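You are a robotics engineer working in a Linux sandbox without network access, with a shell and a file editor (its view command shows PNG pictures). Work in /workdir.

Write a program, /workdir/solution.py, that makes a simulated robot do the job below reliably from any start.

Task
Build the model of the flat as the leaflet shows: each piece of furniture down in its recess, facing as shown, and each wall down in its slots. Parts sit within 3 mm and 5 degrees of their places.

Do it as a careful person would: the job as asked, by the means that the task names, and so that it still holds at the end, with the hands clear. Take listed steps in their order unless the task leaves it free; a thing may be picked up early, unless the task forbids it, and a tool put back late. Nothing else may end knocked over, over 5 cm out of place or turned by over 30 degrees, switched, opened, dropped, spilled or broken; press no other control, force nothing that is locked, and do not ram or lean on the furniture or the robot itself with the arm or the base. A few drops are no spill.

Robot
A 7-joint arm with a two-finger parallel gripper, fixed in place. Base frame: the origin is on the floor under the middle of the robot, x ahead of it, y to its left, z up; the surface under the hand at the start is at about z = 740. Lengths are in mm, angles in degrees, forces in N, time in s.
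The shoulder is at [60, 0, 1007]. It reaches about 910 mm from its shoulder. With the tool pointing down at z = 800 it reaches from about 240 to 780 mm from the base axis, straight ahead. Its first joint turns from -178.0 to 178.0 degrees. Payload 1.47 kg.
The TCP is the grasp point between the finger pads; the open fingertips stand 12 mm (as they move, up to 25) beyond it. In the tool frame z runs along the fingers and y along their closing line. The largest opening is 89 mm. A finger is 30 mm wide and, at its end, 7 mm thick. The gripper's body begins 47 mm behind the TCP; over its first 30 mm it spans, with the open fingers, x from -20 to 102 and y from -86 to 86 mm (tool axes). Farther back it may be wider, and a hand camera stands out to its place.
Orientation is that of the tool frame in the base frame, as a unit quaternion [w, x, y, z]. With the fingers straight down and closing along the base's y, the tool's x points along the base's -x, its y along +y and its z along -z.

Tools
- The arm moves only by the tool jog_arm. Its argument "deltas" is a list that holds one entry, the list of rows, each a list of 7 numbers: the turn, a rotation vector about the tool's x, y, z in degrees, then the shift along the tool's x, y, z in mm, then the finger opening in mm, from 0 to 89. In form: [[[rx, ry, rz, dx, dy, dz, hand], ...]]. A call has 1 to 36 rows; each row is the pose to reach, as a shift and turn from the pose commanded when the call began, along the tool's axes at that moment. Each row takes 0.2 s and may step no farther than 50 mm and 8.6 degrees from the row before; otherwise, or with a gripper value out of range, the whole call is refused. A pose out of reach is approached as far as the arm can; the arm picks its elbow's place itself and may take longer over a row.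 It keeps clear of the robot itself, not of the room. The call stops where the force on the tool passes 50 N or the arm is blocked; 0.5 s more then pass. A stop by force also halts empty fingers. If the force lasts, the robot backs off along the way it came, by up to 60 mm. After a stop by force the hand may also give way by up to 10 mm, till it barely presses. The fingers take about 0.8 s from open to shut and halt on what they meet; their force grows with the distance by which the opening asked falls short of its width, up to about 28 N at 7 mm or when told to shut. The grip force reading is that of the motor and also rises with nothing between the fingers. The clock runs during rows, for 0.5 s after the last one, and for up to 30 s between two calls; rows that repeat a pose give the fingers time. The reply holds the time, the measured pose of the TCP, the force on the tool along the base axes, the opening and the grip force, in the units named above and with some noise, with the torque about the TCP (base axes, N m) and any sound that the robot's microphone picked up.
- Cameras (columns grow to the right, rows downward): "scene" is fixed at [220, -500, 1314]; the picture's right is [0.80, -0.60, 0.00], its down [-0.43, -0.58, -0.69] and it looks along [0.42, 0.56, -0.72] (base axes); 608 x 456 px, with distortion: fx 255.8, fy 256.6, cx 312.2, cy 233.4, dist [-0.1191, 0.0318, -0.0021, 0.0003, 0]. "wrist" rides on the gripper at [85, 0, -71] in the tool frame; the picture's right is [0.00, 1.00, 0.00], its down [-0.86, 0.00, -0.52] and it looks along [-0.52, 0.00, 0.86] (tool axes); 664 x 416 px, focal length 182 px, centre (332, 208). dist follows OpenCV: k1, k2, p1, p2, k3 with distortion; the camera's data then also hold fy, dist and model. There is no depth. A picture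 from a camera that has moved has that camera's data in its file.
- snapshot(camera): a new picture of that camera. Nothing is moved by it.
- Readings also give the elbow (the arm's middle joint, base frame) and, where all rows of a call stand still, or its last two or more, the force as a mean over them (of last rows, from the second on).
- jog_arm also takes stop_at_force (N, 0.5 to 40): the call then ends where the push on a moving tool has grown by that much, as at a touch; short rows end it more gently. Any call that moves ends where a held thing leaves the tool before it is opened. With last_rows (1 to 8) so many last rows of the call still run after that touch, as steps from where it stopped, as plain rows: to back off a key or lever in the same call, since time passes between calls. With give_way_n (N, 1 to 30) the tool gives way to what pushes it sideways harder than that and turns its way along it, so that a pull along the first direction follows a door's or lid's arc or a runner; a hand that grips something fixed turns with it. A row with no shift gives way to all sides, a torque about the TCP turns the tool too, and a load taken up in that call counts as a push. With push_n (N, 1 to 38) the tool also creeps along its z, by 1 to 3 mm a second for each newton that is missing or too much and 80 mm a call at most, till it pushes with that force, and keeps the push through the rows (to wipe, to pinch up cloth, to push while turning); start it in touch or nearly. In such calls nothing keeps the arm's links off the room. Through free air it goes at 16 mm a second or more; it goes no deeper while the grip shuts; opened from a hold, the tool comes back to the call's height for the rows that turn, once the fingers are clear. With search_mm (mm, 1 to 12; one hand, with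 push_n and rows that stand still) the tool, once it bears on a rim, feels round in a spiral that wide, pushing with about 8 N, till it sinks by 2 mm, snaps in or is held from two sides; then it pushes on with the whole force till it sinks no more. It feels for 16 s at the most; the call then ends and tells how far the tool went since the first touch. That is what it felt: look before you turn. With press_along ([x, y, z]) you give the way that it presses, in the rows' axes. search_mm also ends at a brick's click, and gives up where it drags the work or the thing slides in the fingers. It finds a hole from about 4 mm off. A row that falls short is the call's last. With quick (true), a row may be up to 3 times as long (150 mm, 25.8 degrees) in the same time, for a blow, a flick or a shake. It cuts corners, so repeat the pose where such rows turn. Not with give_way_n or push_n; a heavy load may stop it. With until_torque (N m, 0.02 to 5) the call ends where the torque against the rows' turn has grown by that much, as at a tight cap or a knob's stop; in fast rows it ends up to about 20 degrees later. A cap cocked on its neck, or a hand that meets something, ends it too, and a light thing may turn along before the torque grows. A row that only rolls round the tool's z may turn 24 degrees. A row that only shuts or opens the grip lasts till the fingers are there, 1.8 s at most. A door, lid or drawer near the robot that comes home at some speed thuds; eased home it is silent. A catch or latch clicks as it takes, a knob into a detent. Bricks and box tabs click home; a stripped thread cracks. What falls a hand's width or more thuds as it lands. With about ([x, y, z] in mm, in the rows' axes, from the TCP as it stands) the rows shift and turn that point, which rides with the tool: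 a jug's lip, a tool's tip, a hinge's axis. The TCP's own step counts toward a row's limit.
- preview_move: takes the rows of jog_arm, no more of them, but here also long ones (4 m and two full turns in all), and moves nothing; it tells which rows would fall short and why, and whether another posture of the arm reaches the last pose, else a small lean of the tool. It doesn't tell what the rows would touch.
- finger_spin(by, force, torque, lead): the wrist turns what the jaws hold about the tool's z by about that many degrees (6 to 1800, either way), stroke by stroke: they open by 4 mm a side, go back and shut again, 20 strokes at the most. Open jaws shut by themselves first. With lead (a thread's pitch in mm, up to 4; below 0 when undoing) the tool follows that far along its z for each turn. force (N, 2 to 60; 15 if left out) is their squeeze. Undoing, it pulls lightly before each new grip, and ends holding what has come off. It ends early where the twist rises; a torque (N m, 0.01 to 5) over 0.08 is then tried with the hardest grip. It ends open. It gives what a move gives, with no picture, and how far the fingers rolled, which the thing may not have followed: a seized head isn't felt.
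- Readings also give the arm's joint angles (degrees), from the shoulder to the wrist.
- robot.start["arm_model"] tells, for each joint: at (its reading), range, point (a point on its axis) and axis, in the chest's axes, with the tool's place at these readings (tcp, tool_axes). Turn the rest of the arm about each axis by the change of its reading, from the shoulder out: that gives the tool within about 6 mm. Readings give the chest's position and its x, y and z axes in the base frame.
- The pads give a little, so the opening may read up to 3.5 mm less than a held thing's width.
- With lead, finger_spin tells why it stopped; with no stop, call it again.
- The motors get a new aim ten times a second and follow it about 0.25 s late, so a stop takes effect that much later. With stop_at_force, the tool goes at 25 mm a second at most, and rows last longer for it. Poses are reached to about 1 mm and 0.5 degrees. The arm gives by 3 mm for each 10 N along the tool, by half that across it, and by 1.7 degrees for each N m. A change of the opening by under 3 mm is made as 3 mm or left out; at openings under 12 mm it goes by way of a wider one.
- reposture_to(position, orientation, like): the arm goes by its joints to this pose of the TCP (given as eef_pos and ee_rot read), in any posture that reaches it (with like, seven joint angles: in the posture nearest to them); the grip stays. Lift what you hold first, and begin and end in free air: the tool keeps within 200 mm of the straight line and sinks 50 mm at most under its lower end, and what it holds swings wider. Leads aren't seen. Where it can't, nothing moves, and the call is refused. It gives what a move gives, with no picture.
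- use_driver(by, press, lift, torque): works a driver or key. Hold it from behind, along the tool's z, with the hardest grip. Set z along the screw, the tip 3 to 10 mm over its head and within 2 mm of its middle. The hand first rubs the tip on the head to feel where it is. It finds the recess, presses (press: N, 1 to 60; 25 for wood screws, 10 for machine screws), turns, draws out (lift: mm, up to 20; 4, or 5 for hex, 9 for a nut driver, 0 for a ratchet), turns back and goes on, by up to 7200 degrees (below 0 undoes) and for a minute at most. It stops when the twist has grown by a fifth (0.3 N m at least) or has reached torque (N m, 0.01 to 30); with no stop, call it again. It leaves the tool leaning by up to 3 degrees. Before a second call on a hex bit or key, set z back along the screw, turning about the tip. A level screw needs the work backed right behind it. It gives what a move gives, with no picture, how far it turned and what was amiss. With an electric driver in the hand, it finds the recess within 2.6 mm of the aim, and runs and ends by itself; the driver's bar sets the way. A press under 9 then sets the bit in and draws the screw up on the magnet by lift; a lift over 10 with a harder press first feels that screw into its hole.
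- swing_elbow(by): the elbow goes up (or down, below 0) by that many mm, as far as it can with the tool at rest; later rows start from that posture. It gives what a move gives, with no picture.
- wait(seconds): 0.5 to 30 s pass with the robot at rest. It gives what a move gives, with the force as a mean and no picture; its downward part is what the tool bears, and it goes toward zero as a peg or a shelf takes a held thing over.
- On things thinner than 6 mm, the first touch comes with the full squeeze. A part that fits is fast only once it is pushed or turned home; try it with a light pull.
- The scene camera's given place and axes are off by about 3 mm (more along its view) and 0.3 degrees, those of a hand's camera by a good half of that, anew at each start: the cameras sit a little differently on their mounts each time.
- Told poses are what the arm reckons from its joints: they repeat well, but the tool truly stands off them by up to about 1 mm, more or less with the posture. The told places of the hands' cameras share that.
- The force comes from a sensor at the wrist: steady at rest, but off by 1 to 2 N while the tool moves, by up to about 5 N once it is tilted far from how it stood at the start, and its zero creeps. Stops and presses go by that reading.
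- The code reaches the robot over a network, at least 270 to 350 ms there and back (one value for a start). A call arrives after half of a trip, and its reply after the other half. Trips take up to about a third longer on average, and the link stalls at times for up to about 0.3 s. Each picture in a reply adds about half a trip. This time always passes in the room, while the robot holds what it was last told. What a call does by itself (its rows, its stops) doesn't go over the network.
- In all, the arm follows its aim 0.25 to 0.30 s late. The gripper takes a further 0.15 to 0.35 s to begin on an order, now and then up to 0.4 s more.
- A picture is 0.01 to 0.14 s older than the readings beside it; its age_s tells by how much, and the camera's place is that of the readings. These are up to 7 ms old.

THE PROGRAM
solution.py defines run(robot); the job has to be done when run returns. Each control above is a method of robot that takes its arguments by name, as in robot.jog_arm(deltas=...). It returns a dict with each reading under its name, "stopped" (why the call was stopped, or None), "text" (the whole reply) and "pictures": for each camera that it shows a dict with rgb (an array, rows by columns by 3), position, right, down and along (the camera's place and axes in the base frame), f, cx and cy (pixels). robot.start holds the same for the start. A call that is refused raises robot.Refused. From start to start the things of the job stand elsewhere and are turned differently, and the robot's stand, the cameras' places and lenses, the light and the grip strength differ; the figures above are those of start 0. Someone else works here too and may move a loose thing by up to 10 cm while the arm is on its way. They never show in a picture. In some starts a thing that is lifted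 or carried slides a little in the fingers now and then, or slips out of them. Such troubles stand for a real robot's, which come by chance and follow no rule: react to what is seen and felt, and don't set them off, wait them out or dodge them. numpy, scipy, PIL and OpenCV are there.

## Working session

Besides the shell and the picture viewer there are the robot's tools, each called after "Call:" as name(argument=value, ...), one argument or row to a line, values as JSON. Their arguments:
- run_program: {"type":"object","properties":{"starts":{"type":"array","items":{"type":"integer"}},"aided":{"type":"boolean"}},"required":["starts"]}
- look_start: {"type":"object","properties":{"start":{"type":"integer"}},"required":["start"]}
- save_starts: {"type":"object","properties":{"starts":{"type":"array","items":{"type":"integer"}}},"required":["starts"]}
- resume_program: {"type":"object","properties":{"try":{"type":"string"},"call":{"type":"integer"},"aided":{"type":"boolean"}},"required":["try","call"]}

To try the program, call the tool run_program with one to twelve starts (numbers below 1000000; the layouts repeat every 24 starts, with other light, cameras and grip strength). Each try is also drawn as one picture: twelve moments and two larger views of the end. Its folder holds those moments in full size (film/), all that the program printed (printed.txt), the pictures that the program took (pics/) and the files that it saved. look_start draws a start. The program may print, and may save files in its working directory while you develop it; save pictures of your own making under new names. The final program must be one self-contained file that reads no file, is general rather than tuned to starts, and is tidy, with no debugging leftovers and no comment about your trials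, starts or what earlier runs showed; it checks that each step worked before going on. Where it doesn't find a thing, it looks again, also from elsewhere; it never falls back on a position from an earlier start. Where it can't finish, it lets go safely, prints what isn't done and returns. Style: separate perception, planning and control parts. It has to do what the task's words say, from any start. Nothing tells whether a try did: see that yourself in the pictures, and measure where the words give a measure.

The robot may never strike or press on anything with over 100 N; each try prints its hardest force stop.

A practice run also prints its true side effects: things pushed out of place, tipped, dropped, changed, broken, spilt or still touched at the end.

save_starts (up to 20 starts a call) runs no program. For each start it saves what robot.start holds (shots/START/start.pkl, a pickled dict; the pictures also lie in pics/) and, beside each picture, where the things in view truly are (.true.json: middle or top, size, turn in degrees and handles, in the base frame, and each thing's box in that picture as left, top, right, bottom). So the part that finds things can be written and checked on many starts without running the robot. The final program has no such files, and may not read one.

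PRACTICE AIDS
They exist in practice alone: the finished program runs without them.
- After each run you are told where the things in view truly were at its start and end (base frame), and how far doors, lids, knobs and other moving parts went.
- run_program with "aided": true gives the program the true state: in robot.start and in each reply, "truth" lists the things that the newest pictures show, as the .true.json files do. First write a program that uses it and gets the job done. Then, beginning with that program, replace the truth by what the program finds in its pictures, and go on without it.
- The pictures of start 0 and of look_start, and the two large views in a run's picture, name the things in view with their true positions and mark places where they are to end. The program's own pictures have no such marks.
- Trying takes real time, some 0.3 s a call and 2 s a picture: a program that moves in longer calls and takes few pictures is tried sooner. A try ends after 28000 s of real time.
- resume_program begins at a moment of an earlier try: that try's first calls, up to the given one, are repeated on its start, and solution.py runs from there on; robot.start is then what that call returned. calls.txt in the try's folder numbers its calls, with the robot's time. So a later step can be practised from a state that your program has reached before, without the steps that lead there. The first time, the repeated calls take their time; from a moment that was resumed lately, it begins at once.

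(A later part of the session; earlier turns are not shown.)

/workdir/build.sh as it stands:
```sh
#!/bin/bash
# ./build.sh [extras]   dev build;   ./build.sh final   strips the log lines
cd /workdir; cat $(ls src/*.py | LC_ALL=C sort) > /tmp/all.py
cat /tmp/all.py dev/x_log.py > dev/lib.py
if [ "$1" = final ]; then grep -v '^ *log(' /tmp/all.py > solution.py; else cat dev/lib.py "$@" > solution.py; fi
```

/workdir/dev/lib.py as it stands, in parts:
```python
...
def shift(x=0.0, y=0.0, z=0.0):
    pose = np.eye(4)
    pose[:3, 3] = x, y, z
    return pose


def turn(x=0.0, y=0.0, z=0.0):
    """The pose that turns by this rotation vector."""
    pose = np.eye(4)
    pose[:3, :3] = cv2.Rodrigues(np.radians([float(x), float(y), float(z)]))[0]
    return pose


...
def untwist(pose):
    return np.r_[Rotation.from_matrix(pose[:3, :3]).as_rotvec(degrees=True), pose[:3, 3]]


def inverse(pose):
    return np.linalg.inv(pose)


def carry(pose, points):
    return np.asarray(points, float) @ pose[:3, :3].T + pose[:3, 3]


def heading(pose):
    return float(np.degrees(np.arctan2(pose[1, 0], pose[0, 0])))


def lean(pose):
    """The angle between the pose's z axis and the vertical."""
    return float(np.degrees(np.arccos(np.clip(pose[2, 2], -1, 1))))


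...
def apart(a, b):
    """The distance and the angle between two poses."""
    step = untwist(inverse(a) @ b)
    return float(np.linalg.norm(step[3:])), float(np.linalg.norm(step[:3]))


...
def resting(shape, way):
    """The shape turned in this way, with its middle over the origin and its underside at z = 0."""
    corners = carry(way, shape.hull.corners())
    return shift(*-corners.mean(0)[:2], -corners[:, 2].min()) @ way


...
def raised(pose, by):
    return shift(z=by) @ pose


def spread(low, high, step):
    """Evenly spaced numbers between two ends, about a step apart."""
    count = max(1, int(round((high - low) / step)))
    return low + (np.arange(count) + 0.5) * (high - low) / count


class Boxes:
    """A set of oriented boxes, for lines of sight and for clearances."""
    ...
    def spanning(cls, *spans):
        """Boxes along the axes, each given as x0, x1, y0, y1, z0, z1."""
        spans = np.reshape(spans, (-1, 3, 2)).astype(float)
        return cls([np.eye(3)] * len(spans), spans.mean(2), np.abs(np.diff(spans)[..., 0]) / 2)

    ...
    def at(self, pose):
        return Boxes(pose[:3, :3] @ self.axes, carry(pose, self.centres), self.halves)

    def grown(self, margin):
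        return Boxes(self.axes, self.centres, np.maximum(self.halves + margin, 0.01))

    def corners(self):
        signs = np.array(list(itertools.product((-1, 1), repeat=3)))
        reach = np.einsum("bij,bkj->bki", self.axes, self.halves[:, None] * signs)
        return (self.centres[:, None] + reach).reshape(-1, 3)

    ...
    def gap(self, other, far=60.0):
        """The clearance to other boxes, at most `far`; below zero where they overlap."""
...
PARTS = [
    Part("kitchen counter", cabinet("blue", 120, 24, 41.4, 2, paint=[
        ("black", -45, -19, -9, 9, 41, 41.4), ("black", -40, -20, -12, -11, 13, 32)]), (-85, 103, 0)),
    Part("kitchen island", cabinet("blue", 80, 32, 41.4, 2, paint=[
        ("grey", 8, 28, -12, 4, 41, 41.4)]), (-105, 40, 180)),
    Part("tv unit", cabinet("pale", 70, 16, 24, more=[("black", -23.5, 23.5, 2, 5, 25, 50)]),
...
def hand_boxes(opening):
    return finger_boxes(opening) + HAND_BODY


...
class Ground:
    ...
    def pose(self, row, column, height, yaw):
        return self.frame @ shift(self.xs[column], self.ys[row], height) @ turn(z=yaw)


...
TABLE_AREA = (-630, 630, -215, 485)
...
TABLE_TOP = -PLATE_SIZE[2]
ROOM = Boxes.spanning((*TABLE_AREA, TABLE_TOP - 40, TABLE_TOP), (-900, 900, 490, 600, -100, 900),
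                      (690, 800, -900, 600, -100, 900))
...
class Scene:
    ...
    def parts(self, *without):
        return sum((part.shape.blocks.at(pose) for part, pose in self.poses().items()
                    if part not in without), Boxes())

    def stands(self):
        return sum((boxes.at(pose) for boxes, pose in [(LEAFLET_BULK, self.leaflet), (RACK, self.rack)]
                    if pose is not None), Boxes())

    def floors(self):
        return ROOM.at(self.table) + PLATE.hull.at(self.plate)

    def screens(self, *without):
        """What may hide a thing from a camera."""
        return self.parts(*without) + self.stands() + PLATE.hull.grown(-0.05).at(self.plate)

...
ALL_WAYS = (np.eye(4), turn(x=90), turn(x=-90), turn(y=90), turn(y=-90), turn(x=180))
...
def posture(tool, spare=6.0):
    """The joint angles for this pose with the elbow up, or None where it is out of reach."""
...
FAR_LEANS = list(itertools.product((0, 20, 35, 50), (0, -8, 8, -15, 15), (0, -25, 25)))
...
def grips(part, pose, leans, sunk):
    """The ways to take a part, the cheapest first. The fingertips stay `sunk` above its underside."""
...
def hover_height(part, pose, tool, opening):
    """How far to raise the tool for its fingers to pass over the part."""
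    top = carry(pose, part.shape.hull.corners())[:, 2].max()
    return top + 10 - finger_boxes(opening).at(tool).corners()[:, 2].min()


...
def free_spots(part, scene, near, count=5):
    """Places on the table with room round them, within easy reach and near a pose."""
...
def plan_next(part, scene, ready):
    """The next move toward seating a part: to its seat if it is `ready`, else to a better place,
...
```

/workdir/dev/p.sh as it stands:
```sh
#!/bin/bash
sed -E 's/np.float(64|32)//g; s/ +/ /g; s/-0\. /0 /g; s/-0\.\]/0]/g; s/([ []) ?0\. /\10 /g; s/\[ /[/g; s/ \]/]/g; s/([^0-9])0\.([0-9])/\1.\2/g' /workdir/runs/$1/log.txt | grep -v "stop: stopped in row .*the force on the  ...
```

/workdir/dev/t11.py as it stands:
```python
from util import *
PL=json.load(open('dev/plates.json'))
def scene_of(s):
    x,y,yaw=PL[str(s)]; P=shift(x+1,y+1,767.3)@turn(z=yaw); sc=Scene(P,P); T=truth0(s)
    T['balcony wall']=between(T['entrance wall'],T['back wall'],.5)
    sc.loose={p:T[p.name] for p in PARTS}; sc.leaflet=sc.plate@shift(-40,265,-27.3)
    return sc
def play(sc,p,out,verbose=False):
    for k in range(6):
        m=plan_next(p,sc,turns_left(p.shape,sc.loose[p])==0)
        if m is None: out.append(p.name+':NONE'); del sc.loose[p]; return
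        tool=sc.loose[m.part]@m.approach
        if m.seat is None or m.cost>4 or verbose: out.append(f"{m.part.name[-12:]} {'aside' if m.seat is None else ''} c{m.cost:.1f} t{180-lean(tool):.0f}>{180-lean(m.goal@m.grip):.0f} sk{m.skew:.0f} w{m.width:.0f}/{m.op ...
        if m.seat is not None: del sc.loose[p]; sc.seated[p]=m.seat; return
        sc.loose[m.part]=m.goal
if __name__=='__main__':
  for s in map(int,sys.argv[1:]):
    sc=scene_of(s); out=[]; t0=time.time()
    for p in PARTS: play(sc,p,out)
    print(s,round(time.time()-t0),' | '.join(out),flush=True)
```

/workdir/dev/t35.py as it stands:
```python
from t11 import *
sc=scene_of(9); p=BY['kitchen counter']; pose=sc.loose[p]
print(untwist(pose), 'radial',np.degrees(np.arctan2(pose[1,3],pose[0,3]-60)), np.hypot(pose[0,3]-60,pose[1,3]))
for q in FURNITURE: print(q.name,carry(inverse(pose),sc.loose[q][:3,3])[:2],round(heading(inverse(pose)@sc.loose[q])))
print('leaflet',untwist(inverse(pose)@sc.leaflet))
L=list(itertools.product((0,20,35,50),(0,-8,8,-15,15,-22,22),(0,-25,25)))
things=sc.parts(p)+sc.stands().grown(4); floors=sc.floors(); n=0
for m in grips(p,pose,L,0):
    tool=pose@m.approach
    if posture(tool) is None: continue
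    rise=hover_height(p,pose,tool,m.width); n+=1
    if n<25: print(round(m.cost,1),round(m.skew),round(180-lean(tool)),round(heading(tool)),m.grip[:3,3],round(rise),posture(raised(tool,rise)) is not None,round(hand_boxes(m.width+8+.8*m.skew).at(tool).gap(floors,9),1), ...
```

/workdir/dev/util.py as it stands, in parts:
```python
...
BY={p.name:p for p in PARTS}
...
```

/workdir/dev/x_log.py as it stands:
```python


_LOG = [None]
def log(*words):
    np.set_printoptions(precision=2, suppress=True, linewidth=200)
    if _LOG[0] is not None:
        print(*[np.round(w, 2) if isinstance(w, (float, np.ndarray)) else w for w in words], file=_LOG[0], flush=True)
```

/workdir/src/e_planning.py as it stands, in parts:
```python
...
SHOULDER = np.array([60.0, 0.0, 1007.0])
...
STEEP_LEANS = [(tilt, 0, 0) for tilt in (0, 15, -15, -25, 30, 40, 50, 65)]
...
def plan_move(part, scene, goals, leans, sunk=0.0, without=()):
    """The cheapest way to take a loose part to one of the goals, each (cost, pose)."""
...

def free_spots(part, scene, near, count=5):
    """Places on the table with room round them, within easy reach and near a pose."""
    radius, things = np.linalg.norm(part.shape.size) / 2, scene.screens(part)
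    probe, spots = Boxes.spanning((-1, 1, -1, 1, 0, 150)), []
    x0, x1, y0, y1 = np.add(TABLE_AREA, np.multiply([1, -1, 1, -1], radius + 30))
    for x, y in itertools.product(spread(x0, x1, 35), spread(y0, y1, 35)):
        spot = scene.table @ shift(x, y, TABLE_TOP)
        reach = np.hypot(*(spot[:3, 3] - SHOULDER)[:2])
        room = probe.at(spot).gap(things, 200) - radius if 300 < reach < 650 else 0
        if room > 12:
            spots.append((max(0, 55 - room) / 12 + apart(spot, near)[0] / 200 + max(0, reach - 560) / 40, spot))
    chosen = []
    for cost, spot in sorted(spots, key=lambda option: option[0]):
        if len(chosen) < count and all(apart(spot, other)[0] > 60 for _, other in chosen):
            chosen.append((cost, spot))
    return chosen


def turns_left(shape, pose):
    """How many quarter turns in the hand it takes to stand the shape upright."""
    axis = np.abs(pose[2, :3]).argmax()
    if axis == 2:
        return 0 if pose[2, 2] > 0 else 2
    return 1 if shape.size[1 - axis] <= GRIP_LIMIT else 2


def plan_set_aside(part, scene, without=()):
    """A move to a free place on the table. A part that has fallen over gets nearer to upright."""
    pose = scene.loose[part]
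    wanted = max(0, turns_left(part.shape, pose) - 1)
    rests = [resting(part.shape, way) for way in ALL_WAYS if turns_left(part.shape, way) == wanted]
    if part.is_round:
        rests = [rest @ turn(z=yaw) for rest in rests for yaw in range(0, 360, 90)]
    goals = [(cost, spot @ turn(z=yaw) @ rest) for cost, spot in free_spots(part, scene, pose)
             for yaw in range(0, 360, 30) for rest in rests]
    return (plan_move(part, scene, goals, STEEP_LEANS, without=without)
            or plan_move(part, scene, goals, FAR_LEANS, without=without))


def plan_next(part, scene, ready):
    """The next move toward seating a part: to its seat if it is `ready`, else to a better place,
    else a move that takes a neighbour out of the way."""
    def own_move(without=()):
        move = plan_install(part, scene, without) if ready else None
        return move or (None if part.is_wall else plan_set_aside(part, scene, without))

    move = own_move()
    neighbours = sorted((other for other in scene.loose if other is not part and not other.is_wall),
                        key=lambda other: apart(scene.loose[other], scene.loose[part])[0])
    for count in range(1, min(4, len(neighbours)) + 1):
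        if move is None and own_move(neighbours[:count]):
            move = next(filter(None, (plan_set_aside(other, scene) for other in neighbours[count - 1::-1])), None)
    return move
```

```bash
cd /workdir; python3 dev/t35.py
```

```text
[   0.    0.   29.  806. -405.  740.] radial -28.497333508926726 848.8468648702191
kitchen counter [0. 0.] 0
kitchen island [ 95.59 290.02] 64
tv unit [-266.44   18.49] -68
coffee table [-409.71  123.06] -149
sofa [-303.01  169.1 ] -40
desk [-243.11  103.89] -12
washstand [60.82 82.91] -178
bathtub [-171.46  231.1 ] 137
bed [-186.73  156.1 ] -129
wardrobe [-347.33   95.34] -63
larder [-88.79 112.1 ] 95
leaflet [  -0.     -0.   -119.    218.22  331.81    0.  ]
7.8 25 50 4 [-19.23   0.    30.62] 49 True 4.4 -18.9 25.0
7.8 25 50 4 [-19.23   0.    39.53] 40 True 9.0 -19.0 25.0
8.6 25 50 4 [-31.23   0.    30.62] 49 True 4.4 -13.9 25.0
8.6 25 50 4 [-31.23   0.    39.53] 40 True 9.0 -14.0 25.0
9.0 25 35 4 [-54.4    0.    43.96] 37 True 9.0 0.8 25
9.0 26 50 13 [-7.23  0.   34.52] 47 True 4.0 -23.6 25.0
9.0 26 50 13 [-7.23  0.   39.53] 42 True 9.0 -19.8 25.0
9.1 26 36 10 [-26.4    0.    36.06] 47 True 4.6 -10.3 25.0
9.2 26 36 10 [-26.4    0.    43.96] 39 True 9.0 -2.9 25.0
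9.4 25 50 4 [-43.23   0.    30.62] 49 True 4.4 -8.8 25
9.4 25 50 4 [-43.23   0.    39.53] 40 True 9.0 -8.9 25
9.6 29 38 14 [-2.4   0.   39.41] 46 True 4.3 -6.6 25.0
9.8 26 50 13 [ 4.77  0.   39.53] 42 True 9.0 -12.3 25.0
9.8 26 50 13 [-19.23   0.    34.52] 47 True 4.0 -27.5 25.0
9.8 29 38 14 [-2.4   0.   43.96] 41 True 8.8 -5.0 25.0
9.8 26 50 13 [-19.23   0.    39.53] 42 True 9.0 -27.1 25.0
9.9 26 36 10 [-38.4    0.    36.06] 47 True 4.6 -11.0 25
10.0 26 36 10 [-38.4    0.    43.96] 39 True 9.0 -3.2 25
10.1 29 38 14 [-14.4    0.    39.41] 46 True 4.3 -6.0 25.0
10.1 29 38 14 [-14.4    0.    43.96] 41 True 8.8 -5.7 25.0
10.2 22 41 44 [-26.4    0.    42.65] 44 True 4.5 -1.9 25.0
10.2 22 41 44 [-26.4    0.    43.96] 43 True 5.7 -1.7 25.0
10.3 25 50 4 [-59.23   0.    30.62] 49 True 4.4 -13.2 25
10.3 25 50 4 [-59.23   0.    39.53] 40 True 9.0 -13.2 25
```

```bash
cd /workdir; cat > dev/t35.py <<'E'
from t11 import *
sc=scene_of(9); p=BY['kitchen counter']; pose=sc.loose[p]
m=plan_next(p,sc,True); print(m and (m.part.name,m.cost,untwist(inverse(pose)@m.goal)))
sc.loose[m.part]=m.goal
things=sc.parts(p)+sc.stands().grown(4); floors=sc.floors(); n=0
for m in grips(p,pose,FAR_LEANS,0):
    tool=pose@m.approach
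    if posture(tool) is None: continue
    rise=hover_height(p,pose,tool,m.width); n+=1
    H=hand_boxes(m.width+8+.8*m.skew).at(tool)
    if n<14: print(round(m.cost,1),round(m.skew),round(180-lean(tool)),round(heading(tool)),m.grip[:3,3],round(rise),posture(raised(tool,rise)) is not None,round(H.gap(floors,9),1),[(q.name,round(g,1)) for q in sc.loose if q is not p and (g:=H.gap(q.shape.blocks.at(sc.loose[q]),30))<30],round(H.gap(sc.stands(),30),1))
m=plan_next(p,sc,True); print(m and (m.part.name,m.cost,untwist(inverse(pose)@m.goal)))
E
python3 dev/t35.py
```

```text
('larder', np.float64(6.16398773247048), array([  -0.  ,   -0.  , -119.  ,  125.11,  938.8 ,    0.  ]))
7.8 25 50 4 [-19.23   0.    30.62] 49 True 4.4 [] 30
7.8 25 50 4 [-19.23   0.    39.53] 40 True 9.0 [] 30
8.6 25 50 4 [-31.23   0.    30.62] 49 True 4.4 [] 30
8.6 25 50 4 [-31.23   0.    39.53] 40 True 9.0 [] 30
9.0 25 35 4 [-54.4    0.    43.96] 37 True 9.0 [] 30
9.0 26 50 13 [-7.23  0.   34.52] 47 True 4.0 [] 30
9.0 26 50 13 [-7.23  0.   39.53] 42 True 9.0 [] 30
9.1 26 36 10 [-26.4    0.    36.06] 47 True 4.6 [] 30
9.2 26 36 10 [-26.4    0.    43.96] 39 True 9.0 [] 30
9.4 25 50 4 [-43.23   0.    30.62] 49 True 4.4 [] 30
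9.4 25 50 4 [-43.23   0.    39.53] 40 True 9.0 [] 30
9.6 29 38 14 [-2.4   0.   39.41] 46 True 4.3 [('washstand', 18.7)] 30
9.8 26 50 13 [ 4.77  0.   39.53] 42 True 9.0 [('washstand', 23.9)] 30
None
```

```bash
cd /workdir; cat > dev/t35.py <<'E'
from t11 import *
sc=scene_of(9); p=BY['kitchen counter']; pose=sc.loose[p]
print('plate',untwist(sc.plate)[2:5]); print([(q.name[-6:],carry(inverse(sc.table),sc.loose[q][:3,3])[:2].round()) for q in PARTS])
print('larder spots',[(round(c,1),carry(inverse(sc.table),s[:3,3])[:2].round()) for c,s in free_spots(BY['larder'],sc,sc.loose[BY['larder']])])
m=plan_next(p,sc,True); sc.loose[m.part]=m.goal
print('counter spots',[(round(c,1),carry(inverse(sc.table),s[:3,3])[:2].round()) for c,s in free_spots(p,sc,pose)])
E
python3 dev/t35.py
```

```text
plate [-90. 571. -49.]
[('ounter', array([356., 235.])), ('island', array([ 56., 178.])), ('v unit', array([469.,  -7.])), (' table', array([ 447., -183.])), ('sofa', array([ 355., -112.])), ('desk', array([383., -28.])), ('hstand', array([254., 248.])), ('athtub', array([237., -27.])), ('bed', array([310.,  -4.])), ('rdrobe', array([ 441., -115.])), ('larder', array([301., 103.])), ('r wall', array([-278.,   87.])), ('r wall', array([-240.,   99.])), ('e wall', array([-316.,   74.])), ('e wall', array([-354.,   61.])), ('y wall', array([-392.,   48.])), ('k wall', array([-430.,   36.]))]
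larder spots [(np.float64(5.8), array([-526., -111.])), (np.float64(6.0), array([-245., -111.])), (np.float64(9.0), array([-491.,  -41.]))]
counter spots []
```

```bash
cd /workdir; cat > /tmp/e.py <<'E'
s=open('src/e_planning.py').read()
a=s.index('def free_spots('); b=s.index('def turns_left'); c=s.index('def plan_set_aside'); d=s.index('def plan_next')
s=s[:a]+'''def free_spots(things, scene, near, count=8):
    """Places on the table with room round them, within easy reach and near a pose; each with a cost."""
    probe, spots = Boxes.spanning((-1, 1, -1, 1, 0, 150)), []
    x0, x1, y0, y1 = np.add(TABLE_AREA, [50, -50, 50, -50])
    for x, y in itertools.product(spread(x0, x1, 25), spread(y0, y1, 25)):
        spot = scene.table @ shift(x, y, TABLE_TOP)
        reach = np.hypot(*(spot[:3, 3] - SHOULDER)[:2])
        room = probe.at(spot).gap(things, 90) if 300 < reach < 710 else 0
        if room > 28:
            cost = apart(spot, near)[0] / 200 + max(0, reach - 560) / 40 + max(0, y0 + 50 - y) / 25
            spots.append((cost + (90 - room) / 15, cost, spot))
    chosen = []
    for _, cost, spot in sorted(spots, key=lambda option: option[0]):
        if len(chosen) < count and all(apart(spot, other)[0] > 60 for _, other in chosen):
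            chosen.append((cost, spot))
    return chosen


def free_poses(part, scene, rests):
    """Poses on the table in which the part rests clear of everything, each with a cost."""
    things, poses = scene.screens(part) + ROOM.at(raised(scene.table, -5)).grown([0, 0, -50]), []
    things = scene.screens(part)
    for (cost, spot), yaw, rest in itertools.product(
            free_spots(things, scene, scene.loose[part]), range(0, 360, 30), rests):
        pose = spot @ turn(z=yaw) @ rest
        room = part.shape.hull.at(pose).gap(things, 50)
        if room > 12 and carry(inverse(scene.table) @ pose, part.shape.hull.corners())[:, 1].min() > TABLE_AREA[2] + 15:
            poses.append((cost + (50 - room) / 12, pose))
    return sorted(poses, key=lambda option: option[0])


'''.replace('''    things, poses = scene.screens(part) + ROOM.at(raised(scene.table, -5)).grown([0, 0, -50]), []
    things = scene.screens(part)
''','''    things, poses = scene.screens(part), []
''')+s[b:c]+'''def plan_set_aside(part, scene, without=()):
    """A move to a free place on the table. A part that has fallen over gets nearer to upright."""
    wanted = max(0, turns_left(part.shape, scene.loose[part]) - 1)
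    rests = [resting(part.shape, way) for way in ALL_WAYS if turns_left(part.shape, way) == wanted]
    if part.is_round:
        rests = [rest @ turn(z=yaw) for rest in rests for yaw in range(0, 360, 90)]
    goals = free_poses(part, scene, rests)
    return (plan_move(part, scene, goals, STEEP_LEANS, without=without)
            or plan_move(part, scene, goals, FAR_LEANS, without=without))


'''+s[d:]
open('src/e_planning.py','w').write(s)
E
python3 /tmp/e.py; ./build.sh dev/x_rec.py; (python3 dev/t11.py 9 1 2 3 4 5 6 7 8 0 10 11 > /tmp/a.txt & python3 dev/t11.py 12 13 14 15 16 17 18 19 20 21 22 23 > /tmp/b.txt; wait); cat /tmp/a.txt /tmp/b.txt | cut -c1-330
```

```text
9 10 larder aside c2.9 t0>0 sk0 w24/42 | chen counter aside c13.6 t50>50 sk25 w24/62 | sofa  c5.4 t10>10 sk0 w34/42 | washstand aside c10.7 t40>40 sk0 w34/42
1 2 washstand aside c9.0 t50>50 sk0 w20/38 | back wall  c4.1 t20>20 sk0 w6/24
2 2 larder  c4.6 t20>20 sk0 w70/88
3 1 
4 1 
5 1 
6 1 
7 2 bathtub aside c5.7 t15>0 sk15 w30/60
8 1 
0 1 
10 3 chen counter aside c3.3 t8>0 sk8 w24/48
11 1 
12 1 sofa  c5.0 t10>10 sk0 w34/42
13 1 
14 1 
15 1 
16 1 
17 1 bathtub aside c8.6 t40>40 sk0 w66/84
18 1 
19 1 
20 1 tchen island  c4.2 t20>20 sk0 w32/50
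21 1 
22 1 
23 1 
```

Call:
run_program(
  starts=[9,1,7,17],
  aided=true,
)

```text
start 9: the program crashed; ended at 2291 s after 1060 calls; force stops 0; side effects: none; picture: runs/021_start9/film.png
truly, at the start (base frame, mm): model sofa middle [459.0, -404.0, 757.0], turned -11.0 degrees; model coffee table middle [388.0, -496.0, 751.0], turned -120.0 degrees; model tv unit middle [564.0, -518.0, 765.0], turned -39.0 degrees; model bed middle [567.0, -359.0, 760.0], turned -100.0 degrees; model bathtub middle [544.0, -286.0, 754.0], turned 166.0 degrees; model washstand middle [819.0, -303.0, 760.0], turned -149.0 degrees; model desk middle [543.0, -432.0, 765.0], turned 17.0 degrees; model kitchen island middle [749.0, -105.0, 761.0], turned 93.0 degrees; model kitchen counter middle [806.0, -405.0, 761.0], turned 29.0 degrees; model larder middle [674.0, -350.0, 783.0], turned 124.0 degrees; model wardrobe middle [456.0, -490.0, 781.0], turned -34.0 degrees; model long inner wall middle [658.0, 229.0, 798.0], turned 18.0 degrees; model short inner wall middle [670.0, 191.0, 798.0], turned 18.0 degrees; model entrance wall middle [632.0, 305.0, 798.0], turned 18.0 degrees; model side wall middle [645.0, 267.0, 798.0], turned 18.0 degrees; model back wall middle [607.0, 381.0, 798.0], turned 18.0 degrees
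truly, at the end (base frame, mm): model sofa middle [499.0, -60.0, 778.0], turned 180.0 degrees; model coffee table middle [498.0, 15.0, 773.0], turned 60.0 degrees; model tv unit middle [493.0, 87.0, 786.0], turned 0.0 degrees; model bed middle [643.0, -172.0, 781.0], turned -90.0 degrees; model bathtub middle [486.0, -180.0, 775.0], turned 180.0 degrees; model washstand middle [463.0, -110.0, 781.0], turned 90.0 degrees; model desk middle [672.0, -112.0, 786.0], turned -90.0 degrees; model kitchen island middle [608.0, 55.0, 782.0], turned 90.0 degrees; model kitchen counter middle [671.0, 35.0, 782.0], turned -90.0 degrees; model larder middle [648.0, -65.0, 804.0], turned -180.0 degrees; model wardrobe middle [548.0, -169.0, 802.0], turned 90.0 degrees; model long inner wall middle [662.0, 234.0, 798.0], turned 18.0 degrees; model short inner wall middle [528.0, -144.0, 805.0], turned -90.0 degrees; model entrance wall middle [632.0, 305.0, 798.0], turned 18.0 degrees; model side wall middle [646.0, 269.0, 798.0], turned 18.0 degrees; model back wall middle [607.0, 381.0, 798.0], turned 18.0 degrees
Traceback (most recent call last):
  File "solution.py", line 2231, in run
    _run(_Counting(robot))
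    ~~~~^^^^^^^^^^^^^^^^^^
  File "solution.py", line 2143, in run
    builder.build()
    ~~~~~~~~~~~~~^^
  File "solution.py", line 2135, in build
    self.install(part)
    ~~~~~~~~~~~~^^^^^^
  File "solution.py", line 2116, in install
    if not self.attempt(self.step, part) and not self.attempt(self.recover):
           ~~~~~~~~~~~~^^^^^^^^^^^^^^^^^
  File "solution.py", line 2105, in attempt
    action(*arguments, **options)
    ~~~~~~^^^^^^^^^^^^^^^^^^^^^^^
  File "solution.py", line 2171, in _step2
    return _step(self, part)
  File "solution.py", line 2061, in step
    self.seek(part)
    ~~~~~~~~~^^^^^^
  File "solution.py", line 1804, in seek
    self.find_the_rack_again(views, area)
    ~~~~~~~~~~~~~~~~~~~~~~~~^^^^^^^^^^^^^
  File "solution.py", line 1786, in find_the_rack_again
    sighting = find_rack(views, scene, area, rows)
  File "solution.py", line 1011, in find_rack
    for pose in search(tops, np.eye(4), ground, TABLE_TOP + RACK_LIFT, screens, 3)]
                ~~~~~~^^^^^^^^^^^^^^^^^^^^^^^^^^^^^^^^^^^^^^^^^^^^^^^^^^^^^^^^^^^^
  File "solution.py", line 815, in search
    best_yaw[match > best] = yaw
             ^^^^^^^^^^^^
ValueError: operands could not be broadcast together with shapes (4,1) (147,147)

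start 1: the program ran to its end; ended at 1000 s after 520 calls; force stops 0; side effects: none; picture: runs/021_start1/film.png
truly, at the start (base frame, mm): model sofa middle [305.0, 166.0, 757.0], turned 152.0 degrees; model coffee table middle [682.0, 117.0, 751.0], turned -157.0 degrees; model tv unit middle [441.0, 130.0, 765.0], turned -102.0 degrees; model bed middle [609.0, 36.0, 760.0], turned -16.0 degrees; model bathtub middle [510.0, -22.0, 754.0], turned 83.0 degrees; model washstand middle [699.0, 443.0, 760.0], turned -161.0 degrees; model desk middle [552.0, 138.0, 765.0], turned -121.0 degrees; model kitchen island middle [512.0, 270.0, 761.0], turned -145.0 degrees; model kitchen counter middle [709.0, 274.0, 761.0], turned -128.0 degrees; model larder middle [489.0, 513.0, 783.0], turned 91.0 degrees; model wardrobe middle [595.0, 324.0, 781.0], turned -170.0 degrees; model long inner wall middle [187.0, 651.0, 798.0], turned 33.0 degrees; model short inner wall middle [209.0, 618.0, 798.0], turned 33.0 degrees; model entrance wall middle [144.0, 719.0, 798.0], turned 33.0 degrees; model side wall middle [165.0, 685.0, 798.0], turned 33.0 degrees; model back wall middle [100.0, 786.0, 798.0], turned 33.0 degrees
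truly, at the end (base frame, mm): model sofa middle [290.0, 346.0, 778.0], turned -135.0 degrees; model coffee table middle [236.0, 398.0, 773.0], turned 78.0 degrees; model tv unit middle [181.0, 446.0, 786.0], turned 45.0 degrees; model bed middle [470.0, 368.0, 781.0], turned -45.0 degrees; model bathtub middle [365.0, 252.0, 775.0], turned -135.0 degrees; model washstand middle [299.0, 286.0, 781.0], turned 135.0 degrees; model desk middle [448.0, 432.0, 786.0], turned -45.0 degrees; model kitchen island middle [286.0, 504.0, 782.0], turned 135.0 degrees; model kitchen counter middle [344.0, 534.0, 782.0], turned -45.0 degrees; model larder middle [398.0, 448.0, 804.0], turned -135.0 degrees; model wardrobe middle [402.0, 303.0, 802.0], turned 135.0 degrees; model long inner wall middle [356.0, 377.0, 805.0], turned 45.0 degrees; model short inner wall middle [370.0, 307.0, 805.0], turned -45.0 degrees; model entrance wall middle [223.0, 510.0, 805.0], turned 45.0 degrees; model side wall middle [440.0, 294.0, 805.0], turned -135.0 degrees; model back wall middle [418.0, 488.0, 805.0], turned 135.0 degrees
not seated: []

start 7: the program ran to its end; ended at 963 s after 520 calls; force stops 0; side effects: none; picture: runs/021_start7/film.png
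truly, at the start (base frame, mm): model sofa middle [510.0, 95.0, 757.0], turned 24.0 degrees; model coffee table middle [746.0, 130.0, 751.0], turned 104.0 degrees; model tv unit middle [704.0, 71.0, 765.0], turned -162.0 degrees; model bed middle [614.0, 164.0, 760.0], turned 42.0 degrees; model bathtub middle [824.0, -20.0, 754.0], turned 83.0 degrees; model washstand middle [718.0, 343.0, 760.0], turned -19.0 degrees; model desk middle [758.0, 14.0, 765.0], turned 59.0 degrees; model kitchen island middle [372.0, 168.0, 761.0], turned -31.0 degrees; model kitchen counter middle [819.0, 245.0, 761.0], turned -153.0 degrees; model larder middle [697.0, 247.0, 783.0], turned -81.0 degrees; model wardrobe middle [792.0, 72.0, 781.0], turned -123.0 degrees; model long inner wall middle [256.0, 576.0, 798.0], turned 48.0 degrees; model short inner wall middle [286.0, 550.0, 798.0], turned 48.0 degrees; model entrance wall middle [196.0, 629.0, 798.0], turned 48.0 degrees; model side wall middle [226.0, 603.0, 798.0], turned 48.0 degrees; model back wall middle [137.0, 682.0, 798.0], turned 48.0 degrees
truly, at the end (base frame, mm): model sofa middle [396.0, 310.0, 778.0], turned -135.0 degrees; model coffee table middle [341.0, 362.0, 773.0], turned 107.0 degrees; model tv unit middle [287.0, 410.0, 786.0], turned 45.0 degrees; model bed middle [577.0, 333.0, 781.0], turned -45.0 degrees; model bathtub middle [471.0, 216.0, 775.0], turned -135.0 degrees; model washstand middle [406.0, 249.0, 781.0], turned 135.0 degrees; model desk middle [554.0, 396.0, 786.0], turned -45.0 degrees; model kitchen island middle [391.0, 469.0, 782.0], turned 135.0 degrees; model kitchen counter middle [450.0, 499.0, 782.0], turned -45.0 degrees; model larder middle [505.0, 412.0, 804.0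], turned -135.0 degrees; model wardrobe middle [507.0, 268.0, 802.0], turned 135.0 degrees; model long inner wall middle [462.0, 342.0, 805.0], turned 45.0 degrees; model short inner wall middle [475.0, 272.0, 805.0], turned -45.0 degrees; model entrance wall middle [329.0, 475.0, 805.0], turned 45.0 degrees; model side wall middle [545.0, 258.0, 805.0], turned 45.0 degrees; model back wall middle [524.0, 453.0, 805.0], turned -45.0 degrees
not seated: []

start 17: the program crashed; ended at 2290 s after 1068 calls; force stops 0; side effects: none; picture: runs/021_start17/film.png
truly, at the start (base frame, mm): model sofa middle [729.0, 167.0, 757.0], turned 126.0 degrees; model coffee table middle [583.0, 417.0, 751.0], turned -7.0 degrees; model tv unit middle [700.0, -69.0, 765.0], turned 104.0 degrees; model bed middle [536.0, 20.0, 760.0], turned -89.0 degrees; model bathtub middle [891.0, 155.0, 754.0], turned -97.0 degrees; model washstand middle [781.0, 60.0, 760.0], turned 72.0 degrees; model desk middle [610.0, -110.0, 765.0], turned -98.0 degrees; model kitchen island middle [591.0, 203.0, 761.0], turned 41.0 degrees; model kitchen counter middle [661.0, 336.0, 761.0], turned 136.0 degrees; model larder middle [756.0, 255.0, 783.0], turned 93.0 degrees; model wardrobe middle [710.0, 32.0, 781.0], turned -53.0 degrees; model long inner wall middle [244.0, 559.0, 798.0], turned 56.0 degrees; model short inner wall middle [277.0, 537.0, 798.0], turned 56.0 degrees; model entrance wall middle [178.0, 604.0, 798.0], turned 56.0 degrees; model side wall middle [211.0, 582.0, 798.0], turned 56.0 degrees; model back wall middle [112.0, 649.0, 798.0], turned 56.0 degrees
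truly, at the end (base frame, mm): model sofa middle [366.0, 268.0, 778.0], turned -134.0 degrees; model coffee table middle [311.0, 319.0, 772.0], turned 11.0 degrees; model tv unit middle [256.0, 366.0, 786.0], turned 46.0 degrees; model bed middle [546.0, 294.0, 781.0], turned -44.0 degrees; model bathtub middle [444.0, 175.0, 775.0], turned -133.0 degrees; model washstand middle [378.0, 207.0, 781.0], turned 136.0 degrees; model desk middle [523.0, 356.0, 786.0], turned -44.0 degrees; model kitchen island middle [359.0, 427.0, 782.0], turned 136.0 degrees; model kitchen counter middle [417.0, 458.0, 782.0], turned -44.0 degrees; model larder middle [473.0, 372.0, 804.0], turned -134.0 degrees; model wardrobe middle [479.0, 228.0, 802.0], turned 136.0 degrees; model long inner wall middle [283.0, 515.0, 798.0], turned 46.0 degrees; model short inner wall middle [446.0, 231.0, 805.0], turned -44.0 degrees; model entrance wall middle [289.0, 422.0, 817.0], turned 46.0 degrees; model side wall middle [517.0, 218.0, 805.0], turned 46.0 degrees; model back wall middle [164.0, 621.0, 798.0], turned 46.0 degrees
Traceback (most recent call last):
  File "solution.py", line 2231, in run
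    _run(_Counting(robot))
    ~~~~^^^^^^^^^^^^^^^^^^
  File "solution.py", line 2143, in run
    builder.build()
    ~~~~~~~~~~~~~^^
  File "solution.py", line 2135, in build
    self.install(part)
    ~~~~~~~~~~~~^^^^^^
  File "solution.py", line 2116, in install
    if not self.attempt(self.step, part) and not self.attempt(self.recover):
           ~~~~~~~~~~~~^^^^^^^^^^^^^^^^^
  File "solution.py", line 2105, in attempt
    action(*arguments, **options)
    ~~~~~~^^^^^^^^^^^^^^^^^^^^^^^
  File "solution.py", line 2171, in _step2
    return _step(self, part)
  File "solution.py", line 2061, in step
    self.seek(part)
    ~~~~~~~~~^^^^^^
  File "solution.py", line 1804, in seek
    self.find_the_rack_again(views, area)
    ~~~~~~~~~~~~~~~~~~~~~~~~^^^^^^^^^^^^^
  File "solution.py", line 1786, in find_the_rack_again
    sighting = find_rack(views, scene, area, rows)
  File "solution.py", line 1011, in find_rack
    for pose in search(tops, np.eye(4), ground, TABLE_TOP + RACK_LIFT, screens, 3)]
                ~~~~~~^^^^^^^^^^^^^^^^^^^^^^^^^^^^^^^^^^^^^^^^^^^^^^^^^^^^^^^^^^^^
  File "solution.py", line 815, in search
    best_yaw[match > best] = yaw
             ^^^^^^^^^^^^
ValueError: operands could not be broadcast together with shapes (4,1) (147,147)
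```

```bash
cd /workdir; for s in 9 1 7 17; do echo "== $s"; dev/p.sh 021_start$s 150 > /tmp/l$s; grep -n -E "TROUBLE|SLID|missing|found again|stop:|mount|turned|swing" /tmp/l$s | cut -c1-150 | uniq -f1 -c | head -32; done
```

```text
== 9
      1 6:mount [-.03 -.04 -.11 .98 -.26 -.27] 5 felt 767.1 plate [-90. 567.76 -50.03 767.04] leaflet [3.98 -4.22 233.92]
      1 20:missing []
      1 47: turned [(.08, array([-.09, .02, -1. , .27, .23, .21])), (1.0, array([.43, -.16, -.48, -.03, -.54, .93]))]
      1 68: SLID [0 -.01 3.52] 34 80
      1 85:TROUBLE the kitchen island has been moved
      1 92: found again kitchen island [0 0 91.86 775.58 -15.73 739.81]
      1 177: stop: stopped in row 5: the held thing left the tool; the commanded pose is now the measured one [.1 .5 .3]
      1 178:TROUBLE the part slipped out of the fingers
      1 185: found again sofa [0 0. -11.21 458.29 -404.32 739.68]
      1 246: turned [(.61, array([4.28, -.08, -.89, -1.2 , .51, 2.26])), (.9, array([.57, .34, -.26, -.81, -.73, .51]))]
      1 369: stop: stopped in row 4: the held thing left the tool; the commanded pose is now the measured one [.4 .2 .2]
      1 370:TROUBLE the part slipped out of the fingers
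      1 377: found again larder [68.77 69.61 -68.77 449.77 -322.41 774.59]
      1 388: swing by rows
      1 409: SLID [0 0 7.24] 34 78
      1 458: stop: stopped in row 5: the held thing left the tool; the commanded pose is now the measured one [.2 .2 .2]
      1 459:TROUBLE the part slipped out of the fingers
      9 479:TROUBLE the long inner wall isn't to be found
      1 693: SLID [0 1.14 0] 29 39
      2 697:TROUBLE the side wall met something on its way down
      1 706: SLID [-4.72 -1.17 .2] 33 43
      1 725:TROUBLE the side wall doesn't go in
== 1
      1 6:mount [.03 .04 -.02 1.16 .17 -3.62] 5 felt 767.2 plate [-44.9 331.28 401.34 767.1] leaflet [-5.78 -52.25 239.58]
      1 21:missing []
      1 107: SLID [0 0. -1.39] 2 22
      1 132: SLID [0 0 -.32] 83 99
      1 181: turned [(.92, array([1.53, .09, -.2 , -.64, .81, .09])), (.24, array([-.3 , .36, -.96, 1.21, -.13, -.09]))]
      1 201: SLID [0 0 2.81] 12 44
      1 226: stop: stopped in row 5: the held thing left the tool; the commanded pose is now the measured one [-.2 0 -.3]
      1 227:TROUBLE the part slipped out of the fingers
      1 234: found again bathtub [0 0. 44.3 525.11 -16.07 739.71]
      1 496: swing by rows
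== 7
      1 6:mount [-.18 -.05 .15 -.14 -.57 2.67] 5 felt 767.3 plate [-45.14 437.3 366.29 767.25] leaflet [4.08 11.39 233.8]
      1 21:missing []
      1 53:TROUBLE the kitchen island has been moved
      1 60: found again kitchen island [0 0 -31.47 400.26 155.27 740.18]
      1 159:TROUBLE the desk isn't where it was
      1 166: found again desk [0 0 58.82 757.95 14.3 740.01]
      1 179: SLID [0 0 2.71] 44 68
      1 229: turned [(.48, array([1.88, .46, .11, -1.87, .77, 2.01])), (.7, array([-.2 , 2.2 , -.27, -1.21, .2 , 1.14]))]
      1 299: SLID [0 0 6.21] 44 68
== 17
      1 6:mount [-.01 .06 -.17 .84 .37 -.92] 5 felt 767.2 plate [-45.05 402.04 331.42 767.15] leaflet [1.89 -51.93 227.91]
      1 20:missing []
      1 107: SLID [0 0 18.1] -5 11
      1 108: SLID [-5.71 2.2 -2.66] 11 24
      1 125:TROUBLE the wardrobe has been moved
      1 132: found again wardrobe [0 0 126.53 710.69 32.8 739.84]
      1 137:TROUBLE the wardrobe has been moved
      1 144: found again wardrobe [0 0 126.86 710.76 32.78 739.85]
      1 149:TROUBLE the wardrobe has been moved
      1 156: found again wardrobe [0 0. -53.19 710.83 32.75 739.86]
      1 161:TROUBLE the wardrobe has been moved
      1 168: found again wardrobe [0 0 126.9 710.74 32.85 739.78]
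      1 173:TROUBLE the wardrobe has been moved
      1 180: found again wardrobe [0 0 -53.08 710.6 32.87 739.82]
      1 185:TROUBLE the wardrobe has been moved
      1 192: found again wardrobe [0 0. -53.17 710.82 32.82 739.85]
      1 197:TROUBLE the wardrobe has been moved
      1 204: found again wardrobe [0 0 -53.26 710.71 32.62 739.82]
      1 209:TROUBLE the wardrobe has been moved
      1 216: found again wardrobe [0 0. -53.09 710.81 32.69 739.87]
      1 221:TROUBLE the wardrobe has been moved
      1 228: found again wardrobe [0 0 126.71 710.91 32.81 739.85]
      1 233:TROUBLE the wardrobe has been moved
      1 240: found again wardrobe [0 0 -53.4 710.88 32.85 739.81]
      1 281: SLID [0 0 2.27] 14 42
      1 282: SLID [-2.64 .95 2.01] 42 54
      1 306: stop: stopped in row 4: the held thing left the tool; the commanded pose is now the measured one [0 .2 .4]
      1 307:TROUBLE the part slipped out of the fingers
      1 314: found again bathtub [-70.82 -66.83 66.83 820.74 161.73 754.77]
      1 342: SLID [0 0 1.3] 3 45
      1 345:TROUBLE the larder has been moved
      1 357: found again larder [0 0 134.69 587.52 142.85 739.81]
```

```bash
cd /workdir; ls; wc -l src/*.py dev/*.py; cat build.sh; ls runs | tail -20
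```

```text
build.sh
dev
pics
runs
shots
solution.py
src
start0
   172 src/a_geometry.py
   117 src/b_kit.py
   124 src/b_parts.py
    41 src/b_zhand.py
   207 src/c_vision.py
   212 src/d_finding.py
    79 src/d_scene.py
   220 src/d_spotting.py
   388 src/e_planning.py
    96 src/f_control.py
   488 src/g_job.py
    56 dev/ba_plate.py
    28 dev/base.py
    36 dev/cam.py
     7 dev/crops.py
  2151 dev/lib.py
    45 dev/meas.py
    12 dev/mont.py
    41 dev/plate0.py
    13 dev/stats.py
     5 dev/sub.py
    11 dev/t1.py
     5 dev/t10.py
    20 dev/t11.py
    13 dev/t12.py
    16 dev/t13.py
     9 dev/t14.py
    13 dev/t15.py
     7 dev/t16.py
    27 dev/t17.py
    12 dev/t18.py
    23 dev/t19.py
    15 dev/t2.py
    13 dev/t20.py
    19 dev/t21.py
     8 dev/t22.py
     7 dev/t23.py
    10 dev/t24.py
     9 dev/t25.py
    35 dev/t26.py
    14 dev/t27.py
     6 dev/t28.py
    14 dev/t29.py
    12 dev/t3.py
    10 dev/t30.py
    10 dev/t31.py
    18 dev/t32.py
    16 dev/t33.py
    14 dev/t34.py
     6 dev/t35.py
    20 dev/t4.py
    16 dev/t5.py
    33 dev/t6.py
     8 dev/t7.py
    23 dev/t8.py
     9 dev/t9.py
    95 dev/util.py
    20 dev/x_exp1.py
     7 dev/x_log.py
    84 dev/x_rec.py
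    19 dev/x_survey.py
     5 dev/x_walls.py
  5269 total
#!/bin/bash
# ./build.sh [extras]   dev build;   ./build.sh final   strips the log lines
cd /workdir; cat $(ls src/*.py | LC_ALL=C sort) > /tmp/all.py
cat /tmp/all.py dev/x_log.py > dev/lib.py
if [ "$1" = final ]; then grep -v '^ *log(' /tmp/all.py > solution.py; else cat dev/lib.py "$@" > solution.py; fi
013_start45
013_start46
014_start0
015_start0
016_start0
017_start0
017_start1
017_start2
017_start3
018_start0
019_start0
019_start1
020_start1
020_start2
020_start3
020_start4
021_start1
021_start17
021_start7
021_start9
```

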